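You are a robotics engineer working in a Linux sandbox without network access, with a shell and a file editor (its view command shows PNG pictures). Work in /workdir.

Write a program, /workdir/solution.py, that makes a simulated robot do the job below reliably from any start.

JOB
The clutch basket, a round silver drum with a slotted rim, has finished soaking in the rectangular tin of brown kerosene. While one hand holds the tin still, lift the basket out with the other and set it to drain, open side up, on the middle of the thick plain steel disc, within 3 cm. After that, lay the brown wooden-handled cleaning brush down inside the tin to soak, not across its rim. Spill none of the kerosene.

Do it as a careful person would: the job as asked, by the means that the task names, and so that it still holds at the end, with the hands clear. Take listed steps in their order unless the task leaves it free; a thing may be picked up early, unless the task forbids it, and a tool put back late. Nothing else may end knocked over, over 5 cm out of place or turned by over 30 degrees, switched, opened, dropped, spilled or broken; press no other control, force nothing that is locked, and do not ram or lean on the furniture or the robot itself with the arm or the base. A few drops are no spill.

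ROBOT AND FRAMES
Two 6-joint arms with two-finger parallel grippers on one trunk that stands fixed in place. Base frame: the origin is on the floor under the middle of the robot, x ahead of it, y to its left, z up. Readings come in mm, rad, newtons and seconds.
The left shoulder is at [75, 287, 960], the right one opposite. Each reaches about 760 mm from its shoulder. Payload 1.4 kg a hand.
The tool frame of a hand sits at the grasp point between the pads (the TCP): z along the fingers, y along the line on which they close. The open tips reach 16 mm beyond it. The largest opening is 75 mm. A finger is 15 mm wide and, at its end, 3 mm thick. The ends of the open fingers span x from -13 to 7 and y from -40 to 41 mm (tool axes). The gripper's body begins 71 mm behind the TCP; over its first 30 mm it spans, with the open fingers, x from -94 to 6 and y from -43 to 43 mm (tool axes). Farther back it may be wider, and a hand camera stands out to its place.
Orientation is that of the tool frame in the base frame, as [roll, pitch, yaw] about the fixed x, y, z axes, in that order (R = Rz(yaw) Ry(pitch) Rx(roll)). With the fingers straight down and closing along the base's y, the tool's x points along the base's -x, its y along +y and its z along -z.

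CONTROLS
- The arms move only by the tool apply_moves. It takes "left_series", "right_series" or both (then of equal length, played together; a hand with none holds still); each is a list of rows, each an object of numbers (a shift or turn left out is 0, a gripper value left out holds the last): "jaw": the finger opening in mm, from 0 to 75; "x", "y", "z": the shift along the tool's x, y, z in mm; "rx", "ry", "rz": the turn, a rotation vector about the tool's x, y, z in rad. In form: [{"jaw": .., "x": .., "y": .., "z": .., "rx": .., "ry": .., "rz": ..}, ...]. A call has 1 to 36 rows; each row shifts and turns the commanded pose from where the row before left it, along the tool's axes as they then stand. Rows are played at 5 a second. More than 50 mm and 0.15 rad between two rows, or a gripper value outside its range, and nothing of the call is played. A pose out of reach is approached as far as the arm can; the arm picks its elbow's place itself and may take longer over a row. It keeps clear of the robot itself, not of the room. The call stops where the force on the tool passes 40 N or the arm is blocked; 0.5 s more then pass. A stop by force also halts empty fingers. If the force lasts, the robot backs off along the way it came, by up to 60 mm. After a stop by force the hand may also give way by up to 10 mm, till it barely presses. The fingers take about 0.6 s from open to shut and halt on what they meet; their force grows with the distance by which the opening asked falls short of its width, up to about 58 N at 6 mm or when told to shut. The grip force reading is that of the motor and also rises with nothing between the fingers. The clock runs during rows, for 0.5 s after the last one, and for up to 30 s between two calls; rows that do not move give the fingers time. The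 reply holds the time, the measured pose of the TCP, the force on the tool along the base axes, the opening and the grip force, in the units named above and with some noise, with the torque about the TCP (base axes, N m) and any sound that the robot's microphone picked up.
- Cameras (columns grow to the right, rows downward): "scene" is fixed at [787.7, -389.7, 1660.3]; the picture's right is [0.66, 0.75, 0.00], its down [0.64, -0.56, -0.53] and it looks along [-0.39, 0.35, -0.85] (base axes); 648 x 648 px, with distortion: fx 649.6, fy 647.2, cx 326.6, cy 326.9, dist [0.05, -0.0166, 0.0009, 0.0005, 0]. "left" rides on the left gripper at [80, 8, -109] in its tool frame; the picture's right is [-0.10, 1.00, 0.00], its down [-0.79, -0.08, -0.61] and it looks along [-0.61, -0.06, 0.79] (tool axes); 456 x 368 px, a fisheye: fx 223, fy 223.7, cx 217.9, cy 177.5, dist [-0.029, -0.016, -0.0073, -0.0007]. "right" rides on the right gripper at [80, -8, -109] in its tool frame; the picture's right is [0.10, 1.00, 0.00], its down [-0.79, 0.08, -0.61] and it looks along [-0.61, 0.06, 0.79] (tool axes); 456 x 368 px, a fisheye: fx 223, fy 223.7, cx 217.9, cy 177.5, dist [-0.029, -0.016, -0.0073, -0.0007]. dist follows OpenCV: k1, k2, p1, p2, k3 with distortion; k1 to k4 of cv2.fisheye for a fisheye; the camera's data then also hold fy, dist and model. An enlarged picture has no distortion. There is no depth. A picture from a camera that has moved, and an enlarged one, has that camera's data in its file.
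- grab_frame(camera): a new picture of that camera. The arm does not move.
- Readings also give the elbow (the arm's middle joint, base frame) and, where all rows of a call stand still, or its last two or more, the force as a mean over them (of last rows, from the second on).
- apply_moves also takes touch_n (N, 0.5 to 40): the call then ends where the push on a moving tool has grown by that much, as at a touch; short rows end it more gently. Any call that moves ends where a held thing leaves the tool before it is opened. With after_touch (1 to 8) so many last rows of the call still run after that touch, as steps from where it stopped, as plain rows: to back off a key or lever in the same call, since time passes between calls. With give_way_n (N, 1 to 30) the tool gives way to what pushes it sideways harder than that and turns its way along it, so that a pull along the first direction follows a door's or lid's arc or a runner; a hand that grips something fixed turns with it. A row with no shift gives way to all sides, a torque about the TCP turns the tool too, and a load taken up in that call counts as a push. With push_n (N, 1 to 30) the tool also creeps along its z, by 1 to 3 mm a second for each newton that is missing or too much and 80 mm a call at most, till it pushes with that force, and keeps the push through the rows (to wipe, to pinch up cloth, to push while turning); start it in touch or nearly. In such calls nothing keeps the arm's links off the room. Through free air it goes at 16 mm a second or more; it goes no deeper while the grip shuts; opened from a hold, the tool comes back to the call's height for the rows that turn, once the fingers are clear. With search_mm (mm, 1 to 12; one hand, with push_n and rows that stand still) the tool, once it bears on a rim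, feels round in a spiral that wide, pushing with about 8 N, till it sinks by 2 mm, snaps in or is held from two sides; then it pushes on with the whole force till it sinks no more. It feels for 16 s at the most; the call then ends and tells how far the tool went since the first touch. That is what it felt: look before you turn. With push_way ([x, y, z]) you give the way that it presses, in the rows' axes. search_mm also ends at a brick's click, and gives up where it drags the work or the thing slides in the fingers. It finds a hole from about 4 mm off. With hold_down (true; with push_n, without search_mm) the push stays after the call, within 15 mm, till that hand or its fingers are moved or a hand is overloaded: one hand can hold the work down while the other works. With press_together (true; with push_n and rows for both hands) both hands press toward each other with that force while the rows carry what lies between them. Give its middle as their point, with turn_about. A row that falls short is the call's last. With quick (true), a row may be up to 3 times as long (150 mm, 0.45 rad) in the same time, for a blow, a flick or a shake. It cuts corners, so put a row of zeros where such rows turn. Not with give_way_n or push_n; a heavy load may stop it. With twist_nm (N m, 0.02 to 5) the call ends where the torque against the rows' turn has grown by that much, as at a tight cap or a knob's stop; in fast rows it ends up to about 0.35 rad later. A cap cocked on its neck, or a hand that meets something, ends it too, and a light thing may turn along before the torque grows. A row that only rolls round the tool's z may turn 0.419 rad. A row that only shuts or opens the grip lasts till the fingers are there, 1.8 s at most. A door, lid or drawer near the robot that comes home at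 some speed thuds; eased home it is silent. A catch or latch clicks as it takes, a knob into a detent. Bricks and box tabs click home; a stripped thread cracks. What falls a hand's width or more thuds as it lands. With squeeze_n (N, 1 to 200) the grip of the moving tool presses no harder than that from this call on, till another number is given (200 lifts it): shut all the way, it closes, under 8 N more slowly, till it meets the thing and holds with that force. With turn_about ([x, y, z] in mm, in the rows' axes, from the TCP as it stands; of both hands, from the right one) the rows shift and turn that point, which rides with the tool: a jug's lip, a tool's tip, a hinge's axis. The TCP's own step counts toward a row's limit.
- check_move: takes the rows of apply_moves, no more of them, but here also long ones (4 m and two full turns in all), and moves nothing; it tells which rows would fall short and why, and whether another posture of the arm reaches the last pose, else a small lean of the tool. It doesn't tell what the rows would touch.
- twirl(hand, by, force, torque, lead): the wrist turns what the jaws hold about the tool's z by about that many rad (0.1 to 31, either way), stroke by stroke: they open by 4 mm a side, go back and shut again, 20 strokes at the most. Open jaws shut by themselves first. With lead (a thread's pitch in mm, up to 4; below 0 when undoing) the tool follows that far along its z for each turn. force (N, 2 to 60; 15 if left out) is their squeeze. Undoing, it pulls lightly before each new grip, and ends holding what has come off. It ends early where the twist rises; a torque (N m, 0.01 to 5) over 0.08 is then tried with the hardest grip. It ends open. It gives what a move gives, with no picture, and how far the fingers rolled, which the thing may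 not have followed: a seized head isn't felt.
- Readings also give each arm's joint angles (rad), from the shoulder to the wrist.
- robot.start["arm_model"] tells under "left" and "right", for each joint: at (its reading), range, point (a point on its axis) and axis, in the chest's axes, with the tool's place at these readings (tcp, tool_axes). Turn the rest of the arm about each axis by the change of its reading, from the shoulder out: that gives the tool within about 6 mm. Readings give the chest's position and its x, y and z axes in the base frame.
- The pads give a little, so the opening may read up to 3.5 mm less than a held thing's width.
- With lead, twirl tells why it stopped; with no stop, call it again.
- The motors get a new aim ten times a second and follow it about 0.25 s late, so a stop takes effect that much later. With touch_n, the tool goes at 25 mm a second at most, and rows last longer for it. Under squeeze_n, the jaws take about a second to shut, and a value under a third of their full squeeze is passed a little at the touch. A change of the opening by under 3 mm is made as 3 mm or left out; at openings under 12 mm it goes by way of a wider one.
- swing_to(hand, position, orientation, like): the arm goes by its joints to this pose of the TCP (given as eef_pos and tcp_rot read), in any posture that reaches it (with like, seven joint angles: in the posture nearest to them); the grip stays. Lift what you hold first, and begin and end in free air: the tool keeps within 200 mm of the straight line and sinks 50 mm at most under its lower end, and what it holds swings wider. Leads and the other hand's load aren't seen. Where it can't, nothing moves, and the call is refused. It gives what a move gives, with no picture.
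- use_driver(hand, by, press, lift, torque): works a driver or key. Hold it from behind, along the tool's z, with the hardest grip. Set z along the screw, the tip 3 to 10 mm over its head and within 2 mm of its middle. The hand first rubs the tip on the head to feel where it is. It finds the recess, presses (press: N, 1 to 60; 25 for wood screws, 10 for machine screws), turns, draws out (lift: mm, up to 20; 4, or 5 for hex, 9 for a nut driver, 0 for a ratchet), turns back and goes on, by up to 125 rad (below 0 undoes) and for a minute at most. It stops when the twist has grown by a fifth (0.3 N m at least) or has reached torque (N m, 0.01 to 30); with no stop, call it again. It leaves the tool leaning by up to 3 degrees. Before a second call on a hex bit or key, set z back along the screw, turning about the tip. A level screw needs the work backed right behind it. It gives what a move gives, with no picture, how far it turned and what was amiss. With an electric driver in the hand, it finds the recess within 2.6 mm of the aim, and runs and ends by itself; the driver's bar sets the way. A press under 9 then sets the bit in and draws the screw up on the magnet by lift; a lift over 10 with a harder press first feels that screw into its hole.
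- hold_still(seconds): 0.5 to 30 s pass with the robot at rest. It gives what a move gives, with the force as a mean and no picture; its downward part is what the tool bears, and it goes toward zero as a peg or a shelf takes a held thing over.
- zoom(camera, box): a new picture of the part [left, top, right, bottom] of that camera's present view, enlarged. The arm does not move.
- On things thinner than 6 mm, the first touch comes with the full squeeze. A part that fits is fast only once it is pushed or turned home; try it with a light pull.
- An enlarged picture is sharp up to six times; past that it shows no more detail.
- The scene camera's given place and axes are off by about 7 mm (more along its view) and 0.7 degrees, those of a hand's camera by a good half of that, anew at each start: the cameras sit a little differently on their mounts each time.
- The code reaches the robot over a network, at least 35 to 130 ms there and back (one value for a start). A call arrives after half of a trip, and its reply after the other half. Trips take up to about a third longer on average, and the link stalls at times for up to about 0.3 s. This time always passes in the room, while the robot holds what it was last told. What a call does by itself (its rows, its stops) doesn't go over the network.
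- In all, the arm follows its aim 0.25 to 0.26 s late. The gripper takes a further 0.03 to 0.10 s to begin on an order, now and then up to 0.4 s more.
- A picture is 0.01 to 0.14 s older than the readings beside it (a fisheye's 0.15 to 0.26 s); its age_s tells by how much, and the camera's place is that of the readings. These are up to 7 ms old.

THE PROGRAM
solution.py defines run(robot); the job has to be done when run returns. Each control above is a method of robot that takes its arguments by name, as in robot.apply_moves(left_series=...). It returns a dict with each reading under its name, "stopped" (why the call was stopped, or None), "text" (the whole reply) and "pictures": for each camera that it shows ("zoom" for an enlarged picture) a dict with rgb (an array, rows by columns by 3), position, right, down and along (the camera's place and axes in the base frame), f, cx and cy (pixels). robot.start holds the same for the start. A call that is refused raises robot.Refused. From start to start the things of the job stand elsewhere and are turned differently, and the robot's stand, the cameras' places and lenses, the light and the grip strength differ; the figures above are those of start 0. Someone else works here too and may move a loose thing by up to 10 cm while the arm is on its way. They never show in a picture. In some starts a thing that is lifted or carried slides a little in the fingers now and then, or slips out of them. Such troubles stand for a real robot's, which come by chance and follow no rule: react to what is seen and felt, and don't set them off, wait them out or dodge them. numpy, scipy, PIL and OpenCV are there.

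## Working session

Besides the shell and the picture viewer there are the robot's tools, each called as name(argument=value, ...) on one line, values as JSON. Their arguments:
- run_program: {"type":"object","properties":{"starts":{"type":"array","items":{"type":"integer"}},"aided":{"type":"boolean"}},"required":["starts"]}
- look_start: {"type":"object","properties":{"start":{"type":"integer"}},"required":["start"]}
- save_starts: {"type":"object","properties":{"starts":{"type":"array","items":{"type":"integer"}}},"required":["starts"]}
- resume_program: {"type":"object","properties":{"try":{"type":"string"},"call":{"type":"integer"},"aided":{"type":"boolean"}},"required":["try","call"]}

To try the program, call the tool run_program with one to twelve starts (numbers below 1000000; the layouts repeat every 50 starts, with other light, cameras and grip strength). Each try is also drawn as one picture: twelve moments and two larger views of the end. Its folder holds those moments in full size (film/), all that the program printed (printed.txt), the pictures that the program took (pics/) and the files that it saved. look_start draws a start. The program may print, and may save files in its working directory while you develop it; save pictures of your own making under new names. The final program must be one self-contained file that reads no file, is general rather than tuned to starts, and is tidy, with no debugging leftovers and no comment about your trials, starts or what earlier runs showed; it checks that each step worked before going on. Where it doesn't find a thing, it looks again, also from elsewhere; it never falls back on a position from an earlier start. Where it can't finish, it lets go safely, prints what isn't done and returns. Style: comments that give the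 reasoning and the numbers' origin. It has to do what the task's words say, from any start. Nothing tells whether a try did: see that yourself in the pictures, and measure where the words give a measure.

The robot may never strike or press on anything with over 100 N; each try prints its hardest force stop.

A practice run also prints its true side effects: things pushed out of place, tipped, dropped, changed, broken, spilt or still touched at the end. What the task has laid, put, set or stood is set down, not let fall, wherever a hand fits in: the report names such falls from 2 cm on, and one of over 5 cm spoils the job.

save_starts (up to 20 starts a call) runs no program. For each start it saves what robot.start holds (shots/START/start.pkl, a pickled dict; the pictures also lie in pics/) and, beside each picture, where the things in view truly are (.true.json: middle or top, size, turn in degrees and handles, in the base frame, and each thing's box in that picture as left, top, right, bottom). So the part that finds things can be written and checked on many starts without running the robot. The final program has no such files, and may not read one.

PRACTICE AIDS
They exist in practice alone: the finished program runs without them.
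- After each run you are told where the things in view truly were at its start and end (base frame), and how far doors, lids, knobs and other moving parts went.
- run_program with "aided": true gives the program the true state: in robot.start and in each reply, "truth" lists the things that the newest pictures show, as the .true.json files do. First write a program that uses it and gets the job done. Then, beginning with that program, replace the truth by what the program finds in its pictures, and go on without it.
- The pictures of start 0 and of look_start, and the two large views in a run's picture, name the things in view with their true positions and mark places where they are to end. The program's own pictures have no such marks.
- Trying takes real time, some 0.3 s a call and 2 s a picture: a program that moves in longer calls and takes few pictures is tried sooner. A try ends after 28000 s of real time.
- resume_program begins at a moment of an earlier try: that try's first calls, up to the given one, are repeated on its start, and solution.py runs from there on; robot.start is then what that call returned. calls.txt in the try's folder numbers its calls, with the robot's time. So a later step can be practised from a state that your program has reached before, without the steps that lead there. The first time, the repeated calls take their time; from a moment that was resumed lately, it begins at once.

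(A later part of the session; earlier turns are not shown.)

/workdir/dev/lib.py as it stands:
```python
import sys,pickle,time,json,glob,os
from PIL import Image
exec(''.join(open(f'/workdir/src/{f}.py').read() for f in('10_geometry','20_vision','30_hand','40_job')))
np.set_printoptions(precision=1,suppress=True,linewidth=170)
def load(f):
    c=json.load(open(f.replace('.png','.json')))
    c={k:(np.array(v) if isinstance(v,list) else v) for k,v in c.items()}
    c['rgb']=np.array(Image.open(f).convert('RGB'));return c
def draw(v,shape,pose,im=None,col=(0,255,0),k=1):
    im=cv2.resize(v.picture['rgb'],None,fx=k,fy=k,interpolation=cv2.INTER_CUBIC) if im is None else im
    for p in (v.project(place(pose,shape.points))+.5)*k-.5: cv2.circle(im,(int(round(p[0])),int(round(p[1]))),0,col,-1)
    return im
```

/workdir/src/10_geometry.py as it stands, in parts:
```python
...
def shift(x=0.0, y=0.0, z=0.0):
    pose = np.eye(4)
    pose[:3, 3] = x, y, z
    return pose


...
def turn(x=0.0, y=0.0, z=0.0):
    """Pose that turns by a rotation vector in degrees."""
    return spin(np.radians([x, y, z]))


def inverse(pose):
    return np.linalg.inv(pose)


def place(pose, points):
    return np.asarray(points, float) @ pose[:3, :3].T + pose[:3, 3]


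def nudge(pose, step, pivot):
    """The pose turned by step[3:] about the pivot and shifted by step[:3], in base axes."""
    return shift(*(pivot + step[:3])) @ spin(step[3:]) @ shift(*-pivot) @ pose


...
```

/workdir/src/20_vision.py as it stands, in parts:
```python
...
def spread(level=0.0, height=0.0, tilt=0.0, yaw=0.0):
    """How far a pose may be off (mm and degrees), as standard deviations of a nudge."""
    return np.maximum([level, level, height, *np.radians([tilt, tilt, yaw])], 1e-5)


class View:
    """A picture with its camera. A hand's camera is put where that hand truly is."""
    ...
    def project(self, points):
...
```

View /workdir/start0/pics/000_scene.png

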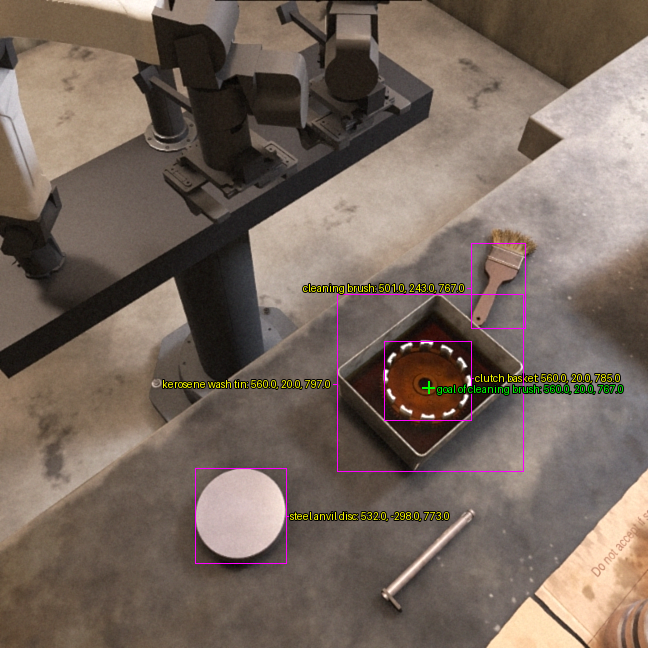

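```bash
cd /workdir; cat shots/0/pics/000_scene.true.json; echo; cat runs/008_start4/log.txt | cut -c1-220; python3 - <<'E'
import pickle
d=pickle.load(open('runs/012_start17/sweep.pkl','rb'))
print(d['T']['brush'])
for s in d['shots']:
    print(s['tag'],s['zoom']['rgb'].shape,{k:v for k,v in s['zoom'].items() if k!='rgb'})
E
```

```text
{"time_s": 0.0, "things": [{"name": "clutch basket", "centre": [560.0, 20.0, 785.0], "size": [134.0, 134.0, 43.0], "yaw": -90.0, "tilt": 0, "foot_top_z": [764.0, 807.0], "box": [384, 341, 471, 420]}, {"name": "kerosene wash tin", "centre": [560.0, 20.0, 797.0], "size": [210.0, 170.0, 75.0], "yaw": -90.0, "tilt": 0, "foot_top_z": [760.0, 835.0], "box": [337, 294, 523, 471]}, {"name": "steel anvil disc", "centre": [532.0, -298.0, 773.0], "size": [118.0, 118.0, 26.0], "yaw": -87.0, "tilt": 0, "foot_top_z": [760.0, 786.0], "box": [195, 468, 286, 563]}, {"name": "cleaning brush", "centre": [501.0, 243.0, 767.0], "size": [172.0, 57.0, 17.0], "yaw": 112.0, "tilt": 1, "foot_top_z": [757.0, 777.0], "box": [471, 243, 525, 328]}]}
  0.0 #0 spot tin scene m0.91 [506.5  65.9 835. ] y-1 s0 hand [-0.  -0.   8.4  0.  -0.  -0. ] T[510.0, 70.0, 797.0] y-90.0 s0
  0.0 #1 spot brush scene m0.81 [503.2 300.2 772. ] y-6 s0 hand [ 0.  -0.   1.8  0.   0.   0. ] T[504.0, 306.0, 767.0] y-6.0 s1
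  0.0 #2 spot basket scene m0.84 [522.3  60.2 829. ] y-0 s0 hand [ 0. -0.  3.  0.  0.  0.] T[510.0, 70.0, 785.0] y-90.0 s0
  0.0 #3 spot disc scene m0.94 [ 362.3 -171.8  786. ] y-0 s0 hand [ 0.   0.  -0.8  0.  -0.   0. ] T[364.0, -166.0, 773.0] y-16.0 s0
  6.4 left plan [487.5 171.4 825. ] az-1 t10
  9.4 #4 spot tin left m0.60 [510.1  66.8 835. ] y-0 s0 hand [-1.4 -0.3  0.5 -0.6  2.1 -1.4] T[510.0, 70.0, 797.0] y-90.0 s0
 10.9 #5 spot tin left m0.52 [510.7  65.8 835. ] y-0 s0 hand [-0.1  0.1  1.2 -0.1 -0.8  0. ] T[510.0, 70.0, 797.0] y-90.0 s0
 14.7 left lowered [491.1 171.2 825. ] az-0 t10 [ 0.7  0.8 -0.2  0.   0.1  0.1]
 18.6 left grip 3.9
 19.8 right plan [537.3   2.9 822.4] az15 t30
 24.5 #6 spot basket right m0.74 [510.2  67.6 806. ] y1 s0 hand [ 0.8  1.  -7.2  0.2  0.3 -1.3] T[510.0, 70.0, 785.0] y-90.0 s0
 24.5 right plan [496.3  10.  799.4] az-14 t30
 27.9 #7 spot basket right m0.76 [507.9  68.7 806. ] y1 s0 hand [ 0.1 -0.1  0.3  0.1 -0.8 -0. ] T[510.0, 70.0, 785.0] y-90.0 s0
 31.9 #8 spot basket right m0.57 [506.9  69.3 806. ] y1 s0 hand [ 0.1 -0.   0.5  0.  -0.3 -0. ] T[510.0, 70.0, 785.0] y-90.0 s0
 34.9 right lowered [492.9  11.8 805.4] az-14 t30 [-1.3  0.2 -1.7 -0.   0.2  0.3]
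 38.1 right touch -7.8 [-0.5 -0.6 -7.8 -0.2  0.   0.1]
 40.8 right grip 5.4
 44.9 right MISS [493.6   8.4 802.6] az-14 t30 [-4.2 -3.7 -3.3 -0.9  0.9  0.5] [-0.  -1.2 -1.3  0.7  1.  -0.1]
 56.5 right plan [ 347.7 -226.5  816.6] az-14 t30
 64.3 #9 held basket m0.36 [ 363.6 -172.8  911.7] y1 s1 slid [ 1.4 -0.4 -1.8 -0.4  0.2 -0. ] open 5.4 T[364.0, -173.0, 892.0] y-90.0 s1
 64.3 #10 spot disc right m0.68 [ 366.3 -166.3  786. ] y-0 s0 hand [-0.2 -0.4  3.3  0.2  0.1  0. ] T[364.0, -166.0, 773.0] y-16.0 s0
 69.3 right lowered [ 350.3 -220.4  827.9] az-14 t30 [ 0.2 -0.  -0.6  0.2 -0.1  0.1]
 70.7 right touch 0.7 [ 3.6  1.3  0.7  0.5 -0.9  0.1]
 73.6 right release [ 353.2 -219.6  818.6] az-14 t31
 75.6 #11 spot basket right m0.61 [ 368.9 -166.2  829. ] y1 s0 hand [ 0.   0.1 -2.2 -0.   0.3 -0. ] T[371.0, -166.0, 808.0] y-90.0 s0
 77.2 right release [ 351.7 -220.1  896.7] az-14 t30
 80.6 left release [493.2 170.7 824.9] az0 t10
 81.8 left plan [473.4 303.3 777.4] az-6 t20
 86.5 #12 spot brush left m0.71 [502.1 305.9 772. ] y-6 s0 hand [-0.1 -0.  -1.7 -0.1 -0.2  0. ] T[504.0, 306.0, 767.0] y-6.0 s1
 88.7 #13 spot brush left m0.68 [503.6 306.2 772. ] y-7 s0 hand [-0.1 -0.   0.1 -0.1 -0.7  0. ] T[504.0, 306.0, 767.0] y-6.0 s1
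 91.7 left lowered [473.8 309.7 783.4] az-7 t20 [-1.1  0.1 -1.   0.1  0.1  0. ]
 92.9 left touch 0.3 [ 0.3 -0.2  0.3 -0.1 -0.1 -0. ]
 96.3 left grip 20.4
 99.6 #14 held brush m0.43 [500.8 305.8 891.4] y-7 s2 slid [-0.7 -0.6 -0.5  1.3  1.8 -0.2] open 20.4 T[502.0, 306.0, 887.0] y-6.0 s1
 99.6 left plan [476.8 108.2 782.9] az-55 t22
102.6 #15 held brush m0.40 [492.9  88.  897.5] y-54 s1 slid [ 0.6  3.1  3.4 -0.7  0.5  0.9] open 20.4 T[495.0, 90.0, 890.0] y-54.0 s3
102.6 #16 spot tin left m0.53 [509.9  62.9 835. ] y-0 s0 hand [ 0.   0.2 -1.  -0.2  0.2  0.1] T[510.0, 70.0, 797.0] y-90.0 s0
109.2 left lowered [475.9 102.6 789.7] az-56 t22 [-0.   2.1  1.5  0.3 -0.2 -0.1]
110.5 left touch 3.4 [-0.4  1.1  3.4  0.3 -0.2 -0.1]
113.1 left release [475.8 104.7 784.4] az-56 t21
115.5 #17 spot brush left m0.39 [497.6  68.6 772. ] y-57 s0 hand [ 0.1  0.1 -0.6  0.  -0.1  0.2] T[492.0, 86.0, 780.0] y-54.0 s7
117.1 left release [477.6 105.5 901.2] az-56 t21
118.0 #18 spot brush scene m0.43 [479.5  89.5 772. ] y-55 s0 hand [ 0.  -0.  -1.4 -0.  -0.   0. ] T[492.0, 86.0, 780.0] y-54.0 s7
122.7 #19 spot brush left m0.49 [500.1  78.7 772. ] y-52 s0 hand [ 0.1 -0.1 -0.5 -0.2  0.2  0. ] T[492.0, 86.0, 780.0] y-54.0 s7
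127.2 #20 spot brush left m0.52 [503.4  71.8 772. ] y-52 s0 hand [-0.1 -0.1 -0.2 -0.   0.  -0.1] T[492.0, 86.0, 780.0] y-54.0 s7
131.1 left MISS [560. 380. 980.] az-0 t10 [ 16.8   1.5 -11.3   2.  -13.1   0.3] [ -0.1  12.5 -26.2  13.4  -0.1  -0.2]
131.1 #21 spot brush left m0.28 [580.7  78.1 847. ] y-85 s0 hand [-0.  -0.  -0.2  0.3  0.1 -0.3] T[492.0, 86.0, 780.0] y-54.0 s7
136.0 left MISS [560. 130. 980.] az-0 t10 [-26.4   7.9 -28.5  -4.6 -11.9  -0.4] [ -0.   37.1 -76.   38.5   0.1   0.1]
136.0 #22 spot brush left m0.61 [492.6  82.4 787.9] y-54 s5 hand [ 0.4 -0.4 -1.  -0.1 -0.2  0. ] T[492.0, 86.0, 780.0] y-54.0 s7
138.8 left release [533.6 137.8 951.6] az-1 t22
139.7 #23 spot brush scene m0.44 [480.5  89.6 772. ] y-57 s0 hand [ 0.  -0.  -2.1 -0.  -0.   0. ] T[492.0, 86.0, 780.0] y-54.0 s7
143.3 left MISS [430. 100. 980.] az-0 t10 [ 6.4 -3.6  1.8  0.   0.4 -0.1] [  0.   33.9 -70.2  36.3   0.3   0.2]
143.3 #24 spot brush left m0.61 [496.7  79.6 780.1] y-53 s7 hand [ 0.2 -0.  -0.5 -0.1  0.1  0. ] T[492.0, 86.0, 780.0] y-54.0 s7
147.5 left MISS [430. 330. 980.] az-0 t10 [ 48.3 -38.8  43.3   0.2  -1.6   0.4] [ -5.6  18.6 -36.5  19.3  -1.1  -5.7]
147.5 #25 spot brush left m0.60 [492.9  86.2 772. ] y-54 s0 hand [-0.3  0.4 -1.5  1.1  0.5 -0.1] T[492.0, 86.0, 780.0] y-54.0 s7
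151.4 left MISS [560. 380. 980.] az-0 t10 [-29.6   4.  -23.9   1.9  -7.7  -0.2] [ -5.2  28.2 -57.3  28.6  -1.5  -5.2]
151.4 #26 spot brush left m0.43 [494.7  69.8 772. ] y-52 s0 hand [ 0.   0.  -0.1  0.1 -0.   0.1] T[492.0, 86.0, 780.0] y-54.0 s7
156.1 left MISS [560. 130. 980.] az-0 t10 [-77.   19.8 -68.9  -2.5  -7.7  -0.3] [  -5.7   58.4 -122.8   63.5   -1.5   -5.2]
156.1 #27 spot brush left m0.46 [503.6  75.3 772. ] y-51 s0 hand [-0.1 -0.  -1.1  0.1  0.2 -0.1] T[492.0, 86.0, 780.0] y-54.0 s7
158.8 left release [483.  149.7 911.1] az-0 t18
159.8 #28 spot brush scene m0.45 [480.1  89.6 772. ] y-57 s0 hand [ 0.  -0.  -1.9 -0.  -0.   0. ] T[492.0, 86.0, 780.0] y-54.0 s7
163.5 left MISS [430. 100. 980.] az-0 t10 [-67.4  24.5 -58.9  -0.6   0.4   0.5] [  -6.6   76.2 -162.9   85.6   -1.1   -6.4]
163.5 #29 spot brush left m0.33 [280.9 276.3 772. ] y-97 s0 hand [ 0.1  0.1 -0.3 -0.1 -0.1  0.1] T[492.0, 86.0, 780.0] y-54.0 s7
167.7 left MISS [430. 330. 980.] az-0 t10 [-109.1  -17.2  -67.     0.3   -0.1    0.1] [  -8.7   99.1 -205.8  105.7   -1.8   -8.6]
167.7 #30 spot brush left m0.31 [416.2 150.9 847. ] y-54 s0 hand [ 0.1 -0.1  0.   0.2  0.   0.2] T[492.0, 86.0, 780.0] y-54.0 s7
171.2 left MISS [560. 380. 980.] az-0 t10 [-305.7  -78.3 -132.7    0.3   -3.2   -0.3] [ -17.9  164.  -321.1  149.7   -3.7  -17.3]
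171.2 #31 spot brush left m0.15 [525.4 430.3 772. ] y29 s0 hand [-0.   0.3  0.4  0.3 -0.3  0.2] T[492.0, 86.0, 780.0] y-54.0 s7
176.7   ! move the left hand does not get to where it is sent
177.7 left release [258.  300.8 778.8] az-0 t14
188.2   ! move the left hand does not get to where it is sent
188.2 #32 spot brush scene m0.48 [481.5  89.  772. ] y-56 s0 hand [ 0.  -0.  -3.3 -0.  -0.   0. ] T[492.0, 86.0, 780.0] y-54.0 s7
192.6 left MISS [430. 100. 980.] az-0 t10 [-83.  116.2 -67.8  -1.9   0.5   0.5] [  -5.5   52.7 -325.7  265.8    2.1   -5.9]
192.6 #33 spot brush left m0.38 [513.4  68.9 772. ] y-52 s0 hand [ 0.1 -0.1  0.2 -0.2 -0.1 -0. ] T[492.0, 86.0, 780.0] y-54.0 s7
196.4 left MISS [430. 330. 980.] az-0 t10 [  16.   -19.4 -147.     1.     0.7   -0.1] [  -8.9   44.1 -345.3  294.5    0.6   -9. ]
196.4 #34 spot brush left m0.42 [508.4  -9.5 772. ] y122 s0 hand [-0.1 -0.  -0.1  0.2  0.   0.2] T[492.0, 86.0, 780.0] y-54.0 s7
203.4   ! move the left hand does not get to where it is sent
204.4 left release [403.1 303.  927.8] az-0 t10
205.4 #35 spot brush scene m0.47 [481.4  89.1 772. ] y-56 s0 hand [ 0.  -0.  -3.5 -0.  -0.   0. ] T[492.0, 86.0, 780.0] y-54.0 s7
210.2 left MISS [430. 100. 980.] az-0 t10 [  75.9   18.3 -107.9   -3.    -0.7    0.3] [  -2.4   22.3 -318.4  291.6    3.9   -2.9]
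210.2 #36 spot brush left m0.42 [500.2  77.  772. ] y-51 s0 hand [-0.  -0.1 -1.   0.   0.1 -0.1] T[492.0, 86.0, 780.0] y-54.0 s7
216.3 left MISS [505.9 118.3 900. ] az0 t11 [ 1.3 -0.7  7.4 -0.6 -1.2 -0.1] [  -1.9   15.1 -306.3  285.4    4.4   -2.7]
219.1 left MISS [430. 330. 980.] az-0 t10 [ 19.5 -30.7  16.3   2.1   2.7  -0.4] [  -7.3    6.4 -289.9  275.5    1.5   -7.4]
219.1 #37 spot brush left m0.57 [500.8  76.7 772. ] y-53 s0 hand [-0.  -0.1 -0.4  0.1  0.  -0. ] T[492.0, 86.0, 780.0] y-54.0 s7
223.1 left MISS [560. 380. 980.] az-0 t10 [ 11.    6.4 -36.6   4.5  -9.8   0.2] [  -7.8    5.5 -293.2  281.4   -1.7   -7.4]
223.1 #38 spot brush left m0.28 [577.7  89.5 847. ] y-85 s0 hand [-0.  -0.1  0.3 -0.2  0.1  0.1] T[492.0, 86.0, 780.0] y-54.0 s7
226.3 left MISS [560. 130. 980.] az-0 t10 [ 24.9 211.9 -43.1   2.7  -9.4   0.1] [  14.2    9.1 -306.3  289.7   -0.5   14.8]
226.3 #39 spot brush left m0.31 [606.3 -19.9 772. ] y108 s0 hand [-0.1 -0.  -0.1  0.   0.1 -0.2] T[492.0, 86.0, 780.0] y-54.0 s7
229.1 left release [585.7 341.9 938.6] az0 t20
229.9 left MISS [585.7 341.9 938.6] az0 t20 [-2.4 -0.8 -6.3 -0.2  1.2 -0.1] [  14.2    7.8 -304.1  288.2   -0.5   14.8]
229.9 #40 spot brush scene m0.46 [481.6  88.9 772. ] y-56 s0 hand [ 0.  -0.  -3.3 -0.  -0.   0. ] T[492.0, 86.0, 780.0] y-54.0 s7
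235.1 left MISS [430. 100. 980.] az-0 t10 [-71.2  50.6  29.7  -1.9   1.9   1.1] [  17.3   27.3 -327.9  290.5    2.3   16.5]
235.1 #41 spot brush left m0.48 [506.4  74.3 772. ] y-53 s0 hand [ 0.1 -0.3  0.1 -0.4  0.  -0. ] T[492.0, 86.0, 780.0] y-54.0 s7
239.6 left MISS [430. 330. 980.] az-0 t10 [30.1  9.8  9.3  3.3 -2.9 -0.2] [  17.1   23.8 -319.9  289.6   -0.8   16.5]
239.6 #42 spot brush left m0.54 [500.9  74.4 772. ] y-53 s0 hand [-0.1 -0.1 -0.1 -0.   0.   0. ] T[492.0, 86.0, 780.0] y-54.0 s7
243.7 left MISS [560. 380. 980.] az-0 t10 [ 28.9 -21.4 -90.8   1.1  -6.4  -1.2] [  14.3   19.6 -327.8  301.5   -1.5   15. ]
243.7 #43 spot brush left m0.30 [589.6  99.6 847. ] y-91 s0 hand [ 0.  -0.1  0.6 -0.2  0.1 -0.1] T[492.0, 86.0, 780.0] y-54.0 s7
247.8 left MISS [588.9 358.6 900. ] az-1 t16 [ 0.6 -0.5 -6.2 -0.  -0.5 -0. ] [  14.3   37.1 -368.6  325.6   -1.5   15. ]
251.0 left MISS [560. 130. 980.] az-0 t10 [-30.  -25.8 -34.5  -7.7  -8.6   0.1] [  12.2   55.6 -408.6  344.9    2.1   12. ]
251.0 #44 spot brush left m0.64 [492.1  82.4 789.1] y-54 s5 hand [ 0.4 -0.3 -1.1 -0.1 -0.2  0.2] T[492.0, 86.0, 780.0] y-54.0 s7
253.8 right release [ 281.  -219.9 1009.5] az-0 t0
256.0 left release [530.5 104.2 945.3] az-0 t20
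257.1 left MISS [ 280.  220. 1010.] az-0 t0 [ 246.4 -109.5  -32.4   -6.7  -17.7    1. ] [   9.    -0.6 -330.7  342.8    2.1    7.9]
257.1 cpu 68
{'name': 'cleaning brush', 'centre': [460.0, 300.0, 767.0], 'size': [172.0, 57.0, 17.0], 'yaw': 2.0, 'tilt': 1, 'foot_top_z': [757.0, 777.0]}
top (456, 456, 3) {'position': array([474.8, 340.1, 986.8]), 'right': array([ 0.998 , -0.063 , -0.0042]), 'down': array([-0.0472, -0.7881,  0.6137]), 'along': array([-0.042 , -0.6123, -0.7895]), 'f': 275.2, 'cx': 213.7, 'cy': 416.3, 'age_s': 0.183}
side2 (456, 456, 3) {'position': array([472. , 469.9, 883.7]), 'right': array([ 0.9972, -0.0569,  0.0496]), 'down': array([-0.0703, -0.459 ,  0.8857]), 'along': array([-0.0276, -0.8866, -0.4616]), 'f': 310.7, 'cx': 193.0, 'cy': 298.1, 'age_s': 0.187}
end (456, 456, 3) {'position': array([226.5, 291.3, 822. ]), 'right': array([0.0293, 0.9972, 0.068 ]), 'down': array([ 0.1286, -0.0713,  0.9891]), 'along': array([ 0.9913, -0.0201, -0.1303]), 'f': 935.3, 'cx': 174.1, 'cy': 376.8, 'age_s': 0.201}
```

```bash
cd /workdir; cat > dev/x.py <<'E'
from lib import *
d=pickle.load(open('runs/012_start17/sweep.pkl','rb'))
ims=[cv2.resize(s['zoom']['rgb'],None,fx=2,fy=2,interpolation=cv2.INTER_CUBIC) for s in d['shots']]
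Image.fromarray(np.hstack(ims[:2])).save('dev/a.png')
Image.fromarray(ims[2]).save('dev/b.png')
E
python3 dev/x.py
```

```text
(no output)
```

View /workdir/dev/a.png

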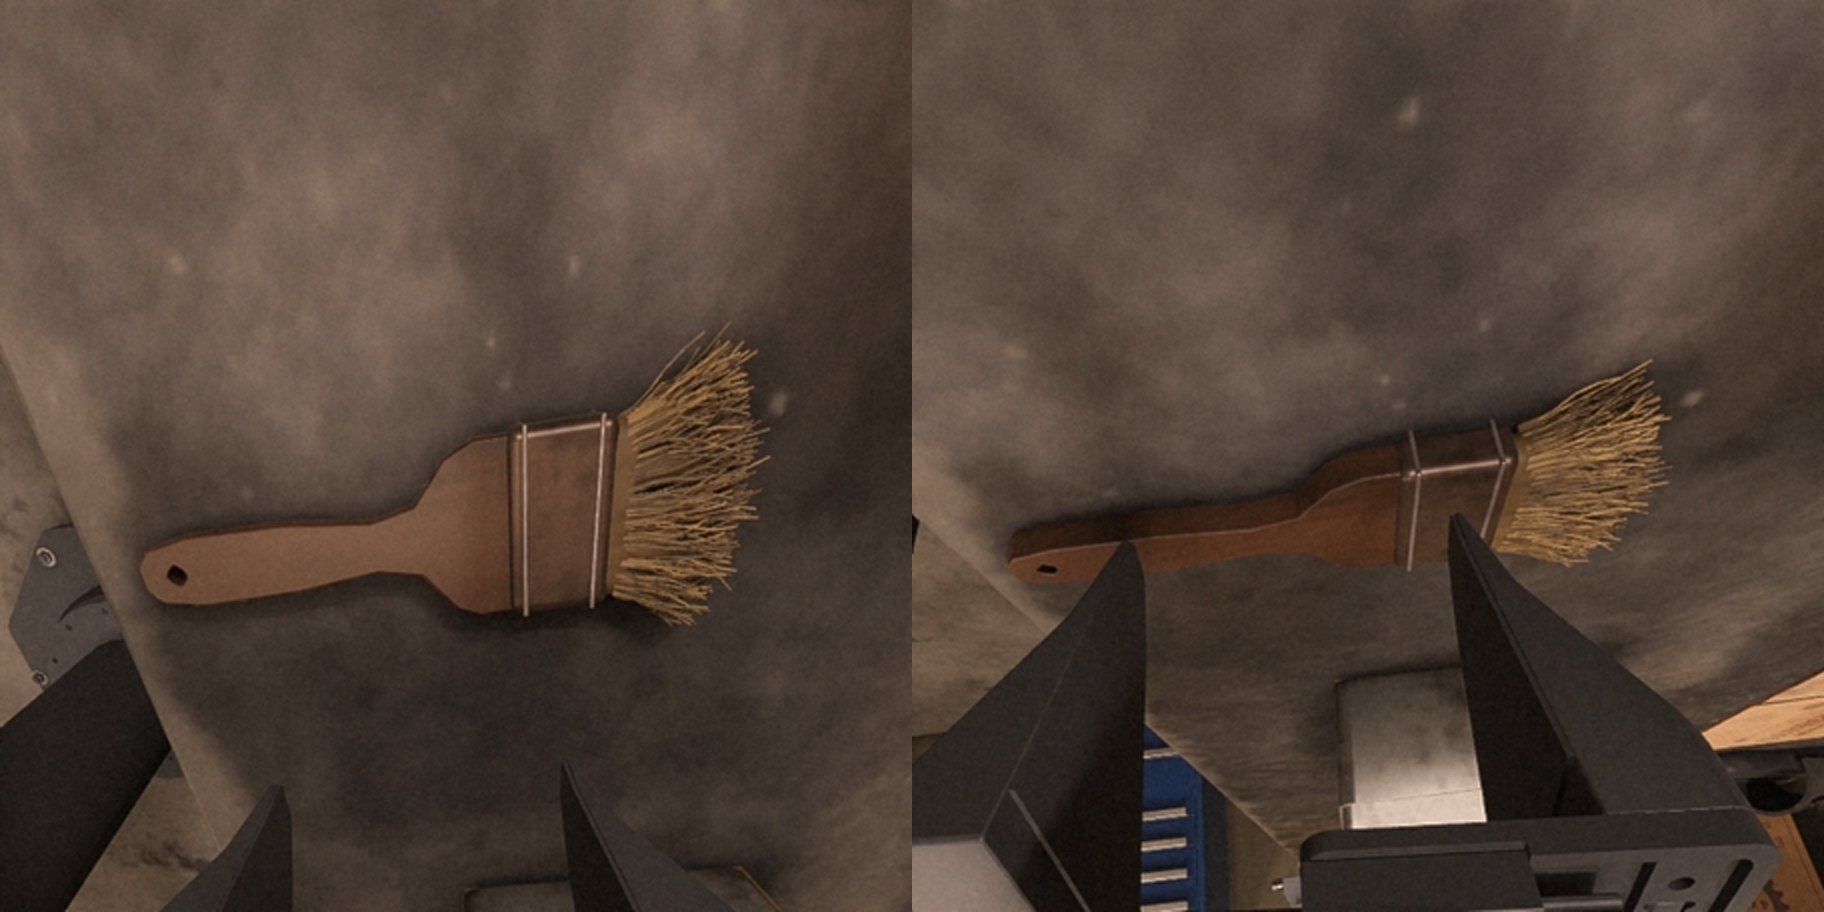

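View /workdir/dev/b.png

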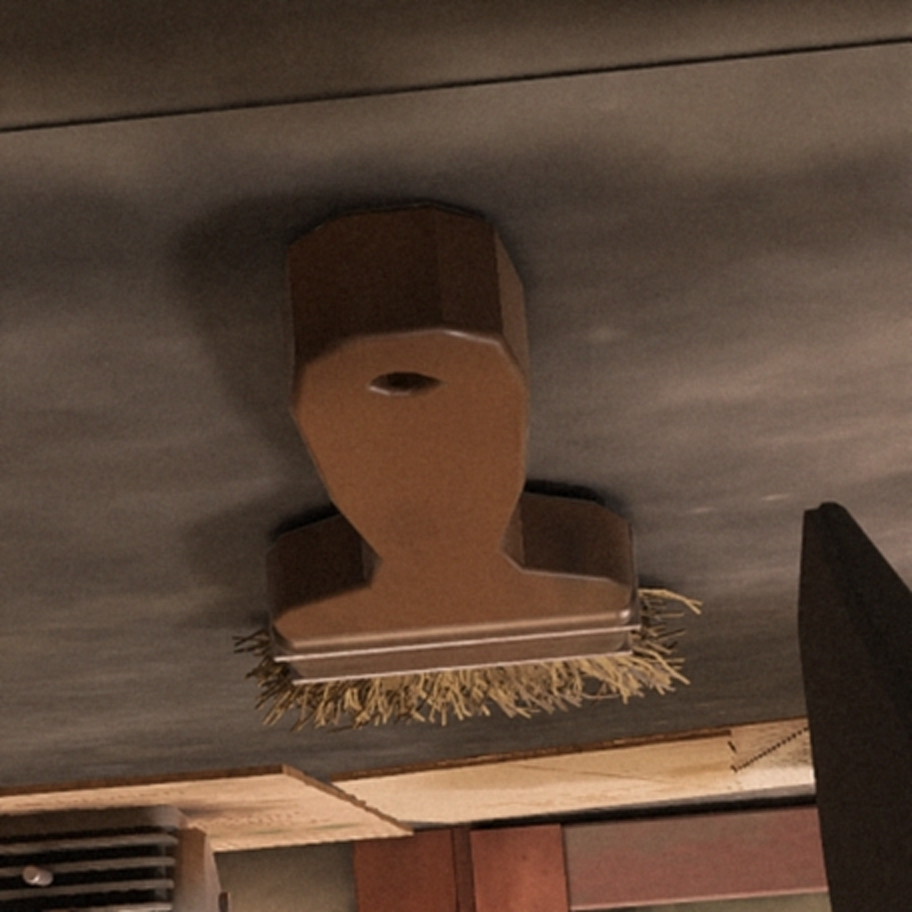

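```bash
cd /workdir; cat > dev/x.py <<'E'
from lib import *
d=pickle.load(open('runs/012_start17/sweep.pkl','rb'))
def crop(i,x0,y0,x1,y1,k):
    im=d['shots'][i]['zoom']['rgb']
    big=cv2.resize(im,None,fx=k,fy=k,interpolation=cv2.INTER_CUBIC)[y0*k:y1*k,x0*k:x1*k]
    big=np.clip(255*(big/255.)**0.7*1.15,0,255).astype(np.uint8).copy()
    return big
Image.fromarray(crop(0,60,150,400,330,5)).save('dev/a.png')
Image.fromarray(crop(1,40,170,390,300,5)).save('dev/b.png')
E
python3 dev/x.py
```

```text
(no output)
```

View /workdir/dev/a.png

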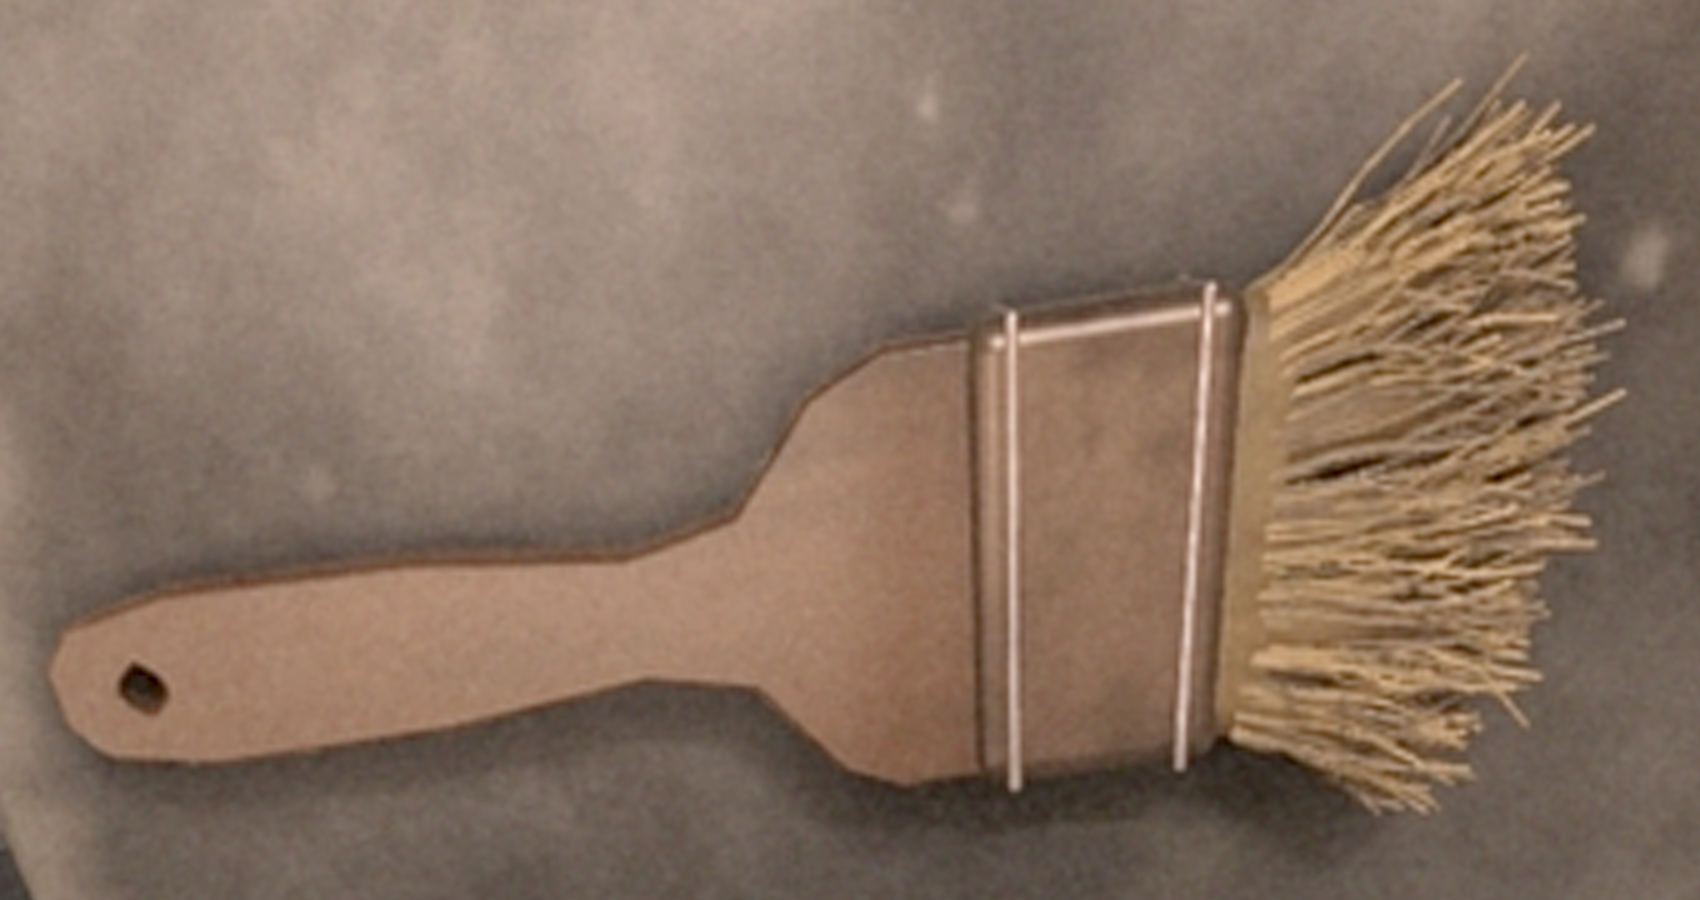

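View /workdir/dev/b.png

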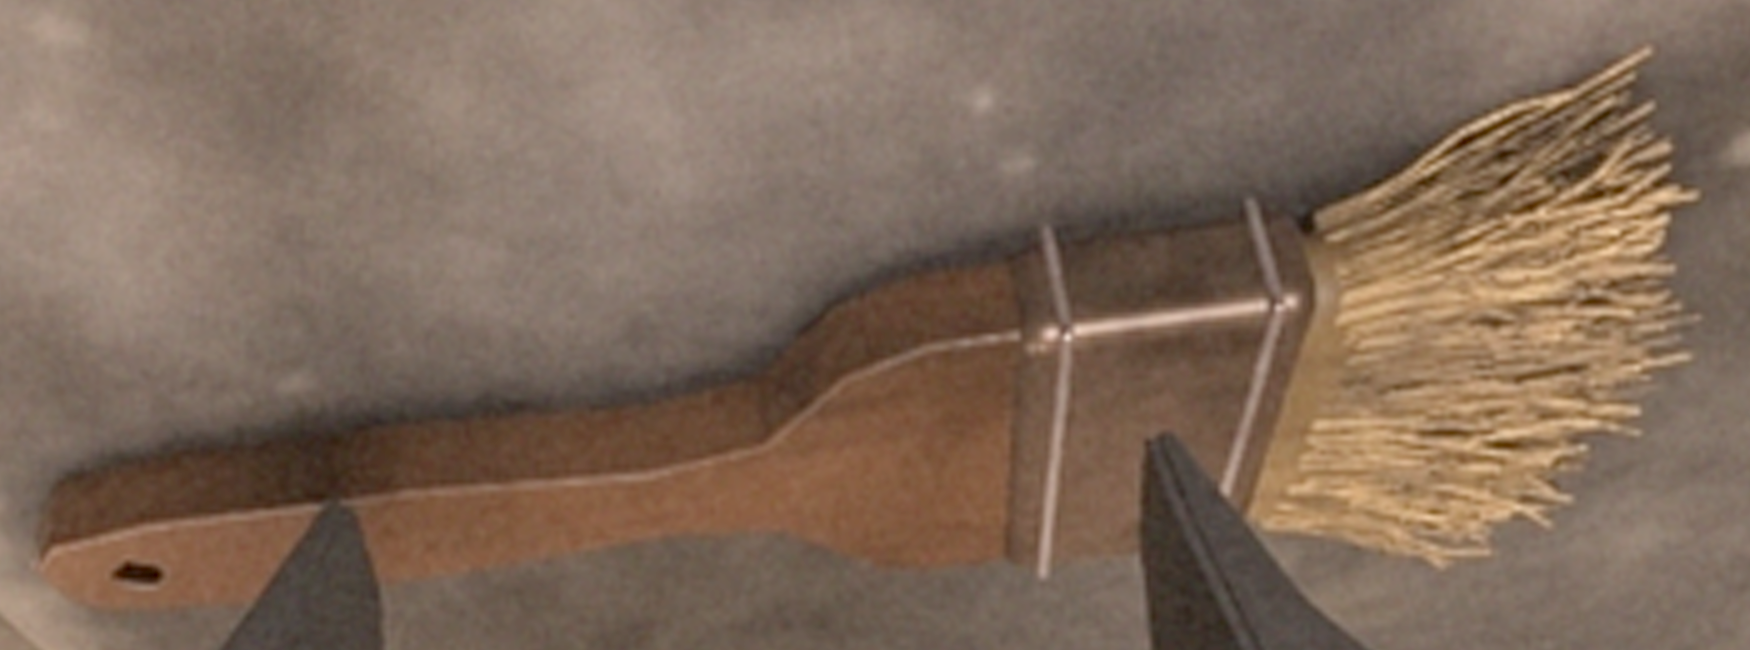

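```bash
cd /workdir; cat > dev/ba.py <<'E'
from lib import *
from scipy.optimize import least_squares
d=pickle.load(open('runs/012_start17/sweep.pkl','rb'))
obs={0:dict(hole=(144,688),Ap=(48,675),Am=(70,728),Bp=(62,637),Bm=(108,757),Cp=(168,598),Cm=(215,762),Dp=(405,568),Dm=(440,733),Ep=(628,560),Em=(655,679),Fp=(735,518),Fm=(758,688),Gp=(803,402),Gm=(843,767),Hp=(885,350),Hm=(912,786),Ip=(968,338),Im=(983,770),Jp=(1011,314),Jm=(1015,788),Kp=(1211,286),Km=(1179,768),Lp=(1246,295),Lm=(1212,742)),
1:dict(hole=(138,573),Bp=(52,548),Cp=(160,526),Dp=(400,494),Ep=(648,476),Fp=(764,444),Gp=(845,380),Hp=(930,349),Fm=(790,535),Gm=(875,568),Ip=(1018,335),Jp=(1066,332),Jpb=(1046,229),Jm=(1044,575),Kp=(1277,304),Kpb=(1249,201),Gpb=(835,310),Hpb=(915,272)),
2:dict(Ap=(440,328),Am=(345,340),Apb=(436,207),Bp=(500,338),Bpb=(495,226),Bm=(300,365),Bmb=(290,246),Cp=(527,385),Cm=(294,410),hole=(405,382),Ep=(503,550),Em=(380,555),Fp=(518,568),Fm=(372,584),Jm=(276,660),Jp=(639,625))}
off={0:(60,150,5),1:(40,170,5),2:(0,0,2)}
names='ABCDEFGHIJKL'
x0=np.array([[-86,4],[-83,8],[-70,11],[-35,11],[0,8],[18,10],[28,23],[40,27],[52,27],[57,28],[80,28],[86,26]],float)
def model(p):
    v=p[:24].reshape(12,2);hole,th,bt,bb=p[24:28]
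    def pt(n):
        if n=='hole':return np.array([hole,0,0])
        i=names.index(n[0]);band=n[0] in 'JK'
        z=(bb if band else -th) if n.endswith('b') else (bt if band else 0)
        return np.array([v[i,0],v[i,1]*(1 if n[1]=='p' else -1),z])
    return pt
B=shift(460,300,774)@turn(z=2)
V=[View(s['zoom']) for s in d['shots']];cams=[v.camera.copy() for v in V]
def res(p,show=False):
    pt=model(p);r=[]
    for i,o in obs.items():
        n=p[28+6*i:34+6*i];V[i].camera=nudge(cams[i],n,cams[i][:3,3])
        P=V[i].project(place(B,[pt(k) for k in o]));ox,oy,k=off[i]
        e=P-((np.array(list(o.values()))+.5)/k-.5+(ox,oy))
        if show: print(i,dict(zip(o,np.round(e,1).tolist())))
        r+=list(e.ravel()/(0.5 if i<2 else 1.5))+list(n/spread(15,15,4,4))
    r+=[(p[0]+86)*5,(p[22]-86)*5]
    return np.array(r)
p=np.r_[x0.ravel(),-72,13,1,-15,np.zeros(18)]
s=least_squares(res,p,loss='soft_l1',x_scale=np.r_[np.ones(28),np.tile([1,1,1,.01,.01,.01],3)]);res(s.x,True)
print(s.x[:24].reshape(12,2).tolist().__repr__()[:0]);print(np.round(s.x[:24].reshape(12,2),1).tolist(),s.x[24:28]);print(s.x[28:].reshape(3,6)*[1,1,1,57,57,57])
v=V[0]
def back(px,z):
    ox,oy,k=off[0];u=(np.array(px)+.5)/k-.5+(ox,oy);p=v.picture
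    r=v.camera[:3,:3]@[(u[0]-p['cx'])/p['f'],(u[1]-p['cy'])/p['f'],1];t=(774+z-v.camera[2,3])/r[2]
    return place(inverse(B),v.camera[:3,3]+t*r)
for px in((1525,57),(1590,130),(1560,200),(1625,322),(1625,395),(1595,540),(1540,680),(1525,722),(1475,778),(1428,812),(1372,810),(1290,370),(1258,660)):print(back(px,-6))
E
python3 dev/ba.py
```

```text
0 {'hole': [-0.2, 0.5], 'Ap': [-0.2, -0.4], 'Am': [0.1, 0.4], 'Bp': [0.1, -0.8], 'Bm': [1.1, 0.4], 'Cp': [-0.7, 0.2], 'Cm': [1.5, -0.1], 'Dp': [-1.6, -0.2], 'Dm': [-0.0, -0.3], 'Ep': [0.1, -0.1], 'Em': [-1.3, 0.3], 'Fp': [0.4, 0.2], 'Fm': [-0.1, 0.1], 'Gp': [1.3, -0.3], 'Gm': [-0.3, -0.5], 'Hp': [0.1, -0.2], 'Hm': [-0.2, -0.3], 'Ip': [0.3, 0.4], 'Im': [-0.3, 0.6], 'Jp': [0.0, 0.1], 'Jm': [0.4, -0.1], 'Kp': [-0.7, -0.2], 'Km': [0.1, -0.3], 'Lp': [-0.1, 0.3], 'Lm': [0.2, 0.5]}
1 {'hole': [0.5, 0.1], 'Bp': [-0.3, 0.3], 'Cp': [-0.6, -0.1], 'Dp': [0.8, -0.1], 'Ep': [0.4, -0.2], 'Fp': [0.2, 0.6], 'Gp': [-0.2, -0.4], 'Hp': [-0.5, -0.8], 'Fm': [-1.0, -0.4], 'Gm': [-1.0, -0.4], 'Ip': [0.1, -0.1], 'Jp': [-0.2, 0.2], 'Jpb': [-0.3, 0.1], 'Jm': [0.9, 0.4], 'Kp': [0.2, 0.1], 'Kpb': [0.0, -0.0], 'Gpb': [0.2, -0.1], 'Hpb': [0.5, 0.7]}
2 {'Ap': [1.1, 0.1], 'Am': [2.1, -1.1], 'Apb': [-1.9, 0.8], 'Bp': [-0.2, 1.1], 'Bpb': [-2.7, -1.2], 'Bm': [-0.2, -2.1], 'Bmb': [0.5, -0.5], 'Cp': [-0.2, 4.3], 'Cm': [0.6, 3.3], 'hole': [0.1, -1.1], 'Ep': [-1.1, -1.0], 'Em': [0.3, 2.1], 'Fp': [2.9, 1.4], 'Fm': [-2.1, 0.6], 'Jm': [-0.5, -2.1], 'Jp': [0.9, -0.9]}

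[[-86.0, 4.0], [-81.3, 8.9], [-64.9, 11.3], [-30.6, 11.1], [2.1, 8.0], [18.0, 11.0], [29.4, 23.4], [39.9, 27.7], [50.7, 27.4], [55.9, 29.5], [80.5, 29.4], [86.0, 27.5]] [-72.9  10.7   2.3 -13.7]
[[ 9.6  1.   7.6 -0.5 -0.3 -1.4]
 [13.5 10.1  6.4 -0.2 -1.1 -2.1]
 [-7.9  6.7  6.1  0.3 -0.8 -1.7]]
[119.1  46.6  -6. ]
[128.6  38.7  -6. ]
[126.4  32.2  -6. ]
[137.9  18.2  -6. ]
[140.    9.9  -6. ]
[140.2  -7.6  -6. ]
[136.5 -26.   -6. ]
[135.5 -32.   -6. ]
[129.4 -39.7  -6. ]
[122.9 -44.2  -6. ]
[113.8 -42.8  -6. ]
[94.3 18.4 -6. ]
[ 93.4 -17.8  -6. ]
```

```bash
cd /workdir; sed -i 's/(p\[22\]-86)\*5/(p[22]-79.2)*5/' dev/ba.py; python3 dev/ba.py | tail -17; cat dev/t_scene.py; cat dev/sweep.py
```

```text
[[-86.0, 3.9], [-81.5, 8.5], [-65.7, 10.8], [-32.8, 10.7], [-1.4, 7.7], [13.9, 10.6], [24.9, 22.5], [34.9, 26.6], [45.4, 26.3], [50.3, 28.3], [74.0, 28.3], [79.2, 26.4]] [-73.4  10.3   2.2 -13.1]
[[ 5.4 -0.5 -1.2 -0.6 -0.3 -1.4]
 [ 9.1  2.9  1.8 -0.2 -1.1 -2.1]
 [-2.   6.6  4.1  0.3 -0.8 -1.7]]
[111.1  44.8  -6. ]
[120.2  37.2  -6. ]
[118.1  30.9  -6. ]
[129.2  17.5  -6. ]
[131.2   9.4  -6. ]
[131.4  -7.4  -6. ]
[127.8 -25.   -6. ]
[126.9 -30.8  -6. ]
[121.  -38.2  -6. ]
[114.7 -42.6  -6. ]
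[106.  -41.2  -6. ]
[87.3 17.6 -6. ]
[ 86.4 -17.2  -6. ]
from lib import *
for s in map(int,sys.argv[1:]):
    st=pickle.load(open(f'shots/{s}/start.pkl','rb'));T={t['name'].split()[-1]:t for t in json.load(open(f'shots/{s}/pics/000_scene.true.json'))['things']}
    v=View(st['pictures']['scene']);out=[];tin=None;t0=time.time()
    for n,shape,z,yaws in(('tin',TIN,835,range(-90,90,3)),('basket',BASKET,807,range(-15,15,5)),('disc',DISC,786,[0]),('brush',BRUSH,772,range(0,360,4))):
        area=WORK_AREA if n!='basket' else [(c-40,c+40) for c in tin[:2,3]]
        S=[fit(v,shape,p,spread(3,3,.7,2),tin=tin,tries=2)[0] for p in search(v,shape,z,yaws,area,tin=tin,count=4)]
        S.sort(key=lambda s:-s.score*s.seen**.5);b=S[0]
        if n=='tin':tin=b.pose
        other=max([x.score*x.seen**.5 for x in S if apart(x.pose,b.pose)>15]+[0])
        e=b.pose[:2,3]-T[n]['centre'][:2];dy=(heading(b.pose)-(T[n]['yaw'] if n=='brush' else 0)+180)%360-180
        out.append(f"{n[:2]} {b.score*b.seen**.5:.2f}/{other:.2f} {e[0]:3.0f},{e[1]:3.0f}"+(f" {dy:4.1f}" if n!='disc' else ''))
    print(f'{s:2d}',' | '.join(out),f'{time.time()-t0:.0f}s',flush=True)
from lib import *
TIN,BASKET=tin_shape(),basket_shape()
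def joined(shape, other, pose):
    moved = other._replace(points=place(pose, other.points), normals=other.normals @ pose[:3, :3].T)
    return Shape(*map(np.concatenate, zip(shape, moved)))
BOTH=joined(TIN,BASKET,shift(z=-28))
class FH:
    def __init__(s,sh,pose=None,doubt=spread(5,6,3,3)): s.read=sh['read'];s.pose=s.read if pose is None else pose;s.opening=sh['opening'];s.doubt=doubt
if __name__=='__main__':
  for s in(5,8,26):
    d=pickle.load(open(f'runs/009_start{s}/sweep.pkl','rb'));T=d['T'];tin=shift(*T['tin']['centre'][:2],835)
    for sh in d['shots']:
        r=fit(View(sh['picture'],FH(sh)),BOTH,tin,spread(),tin,tries=16)
        r=fit(View(sh['picture'],FH(sh,r.tool)),BOTH,tin,spread(),tin,tries=3)
        sh['true']=r.tool;sh['merit']=r.merit
        print(s,sh['tag'],f'{r.merit:.2f}',difference(sh['read'],r.tool)*[1,1,1,57,57,57],np.degrees(sh['angles']).round())
    pickle.dump(d,open(f'dev/sweep{s}.pkl','wb'))
```

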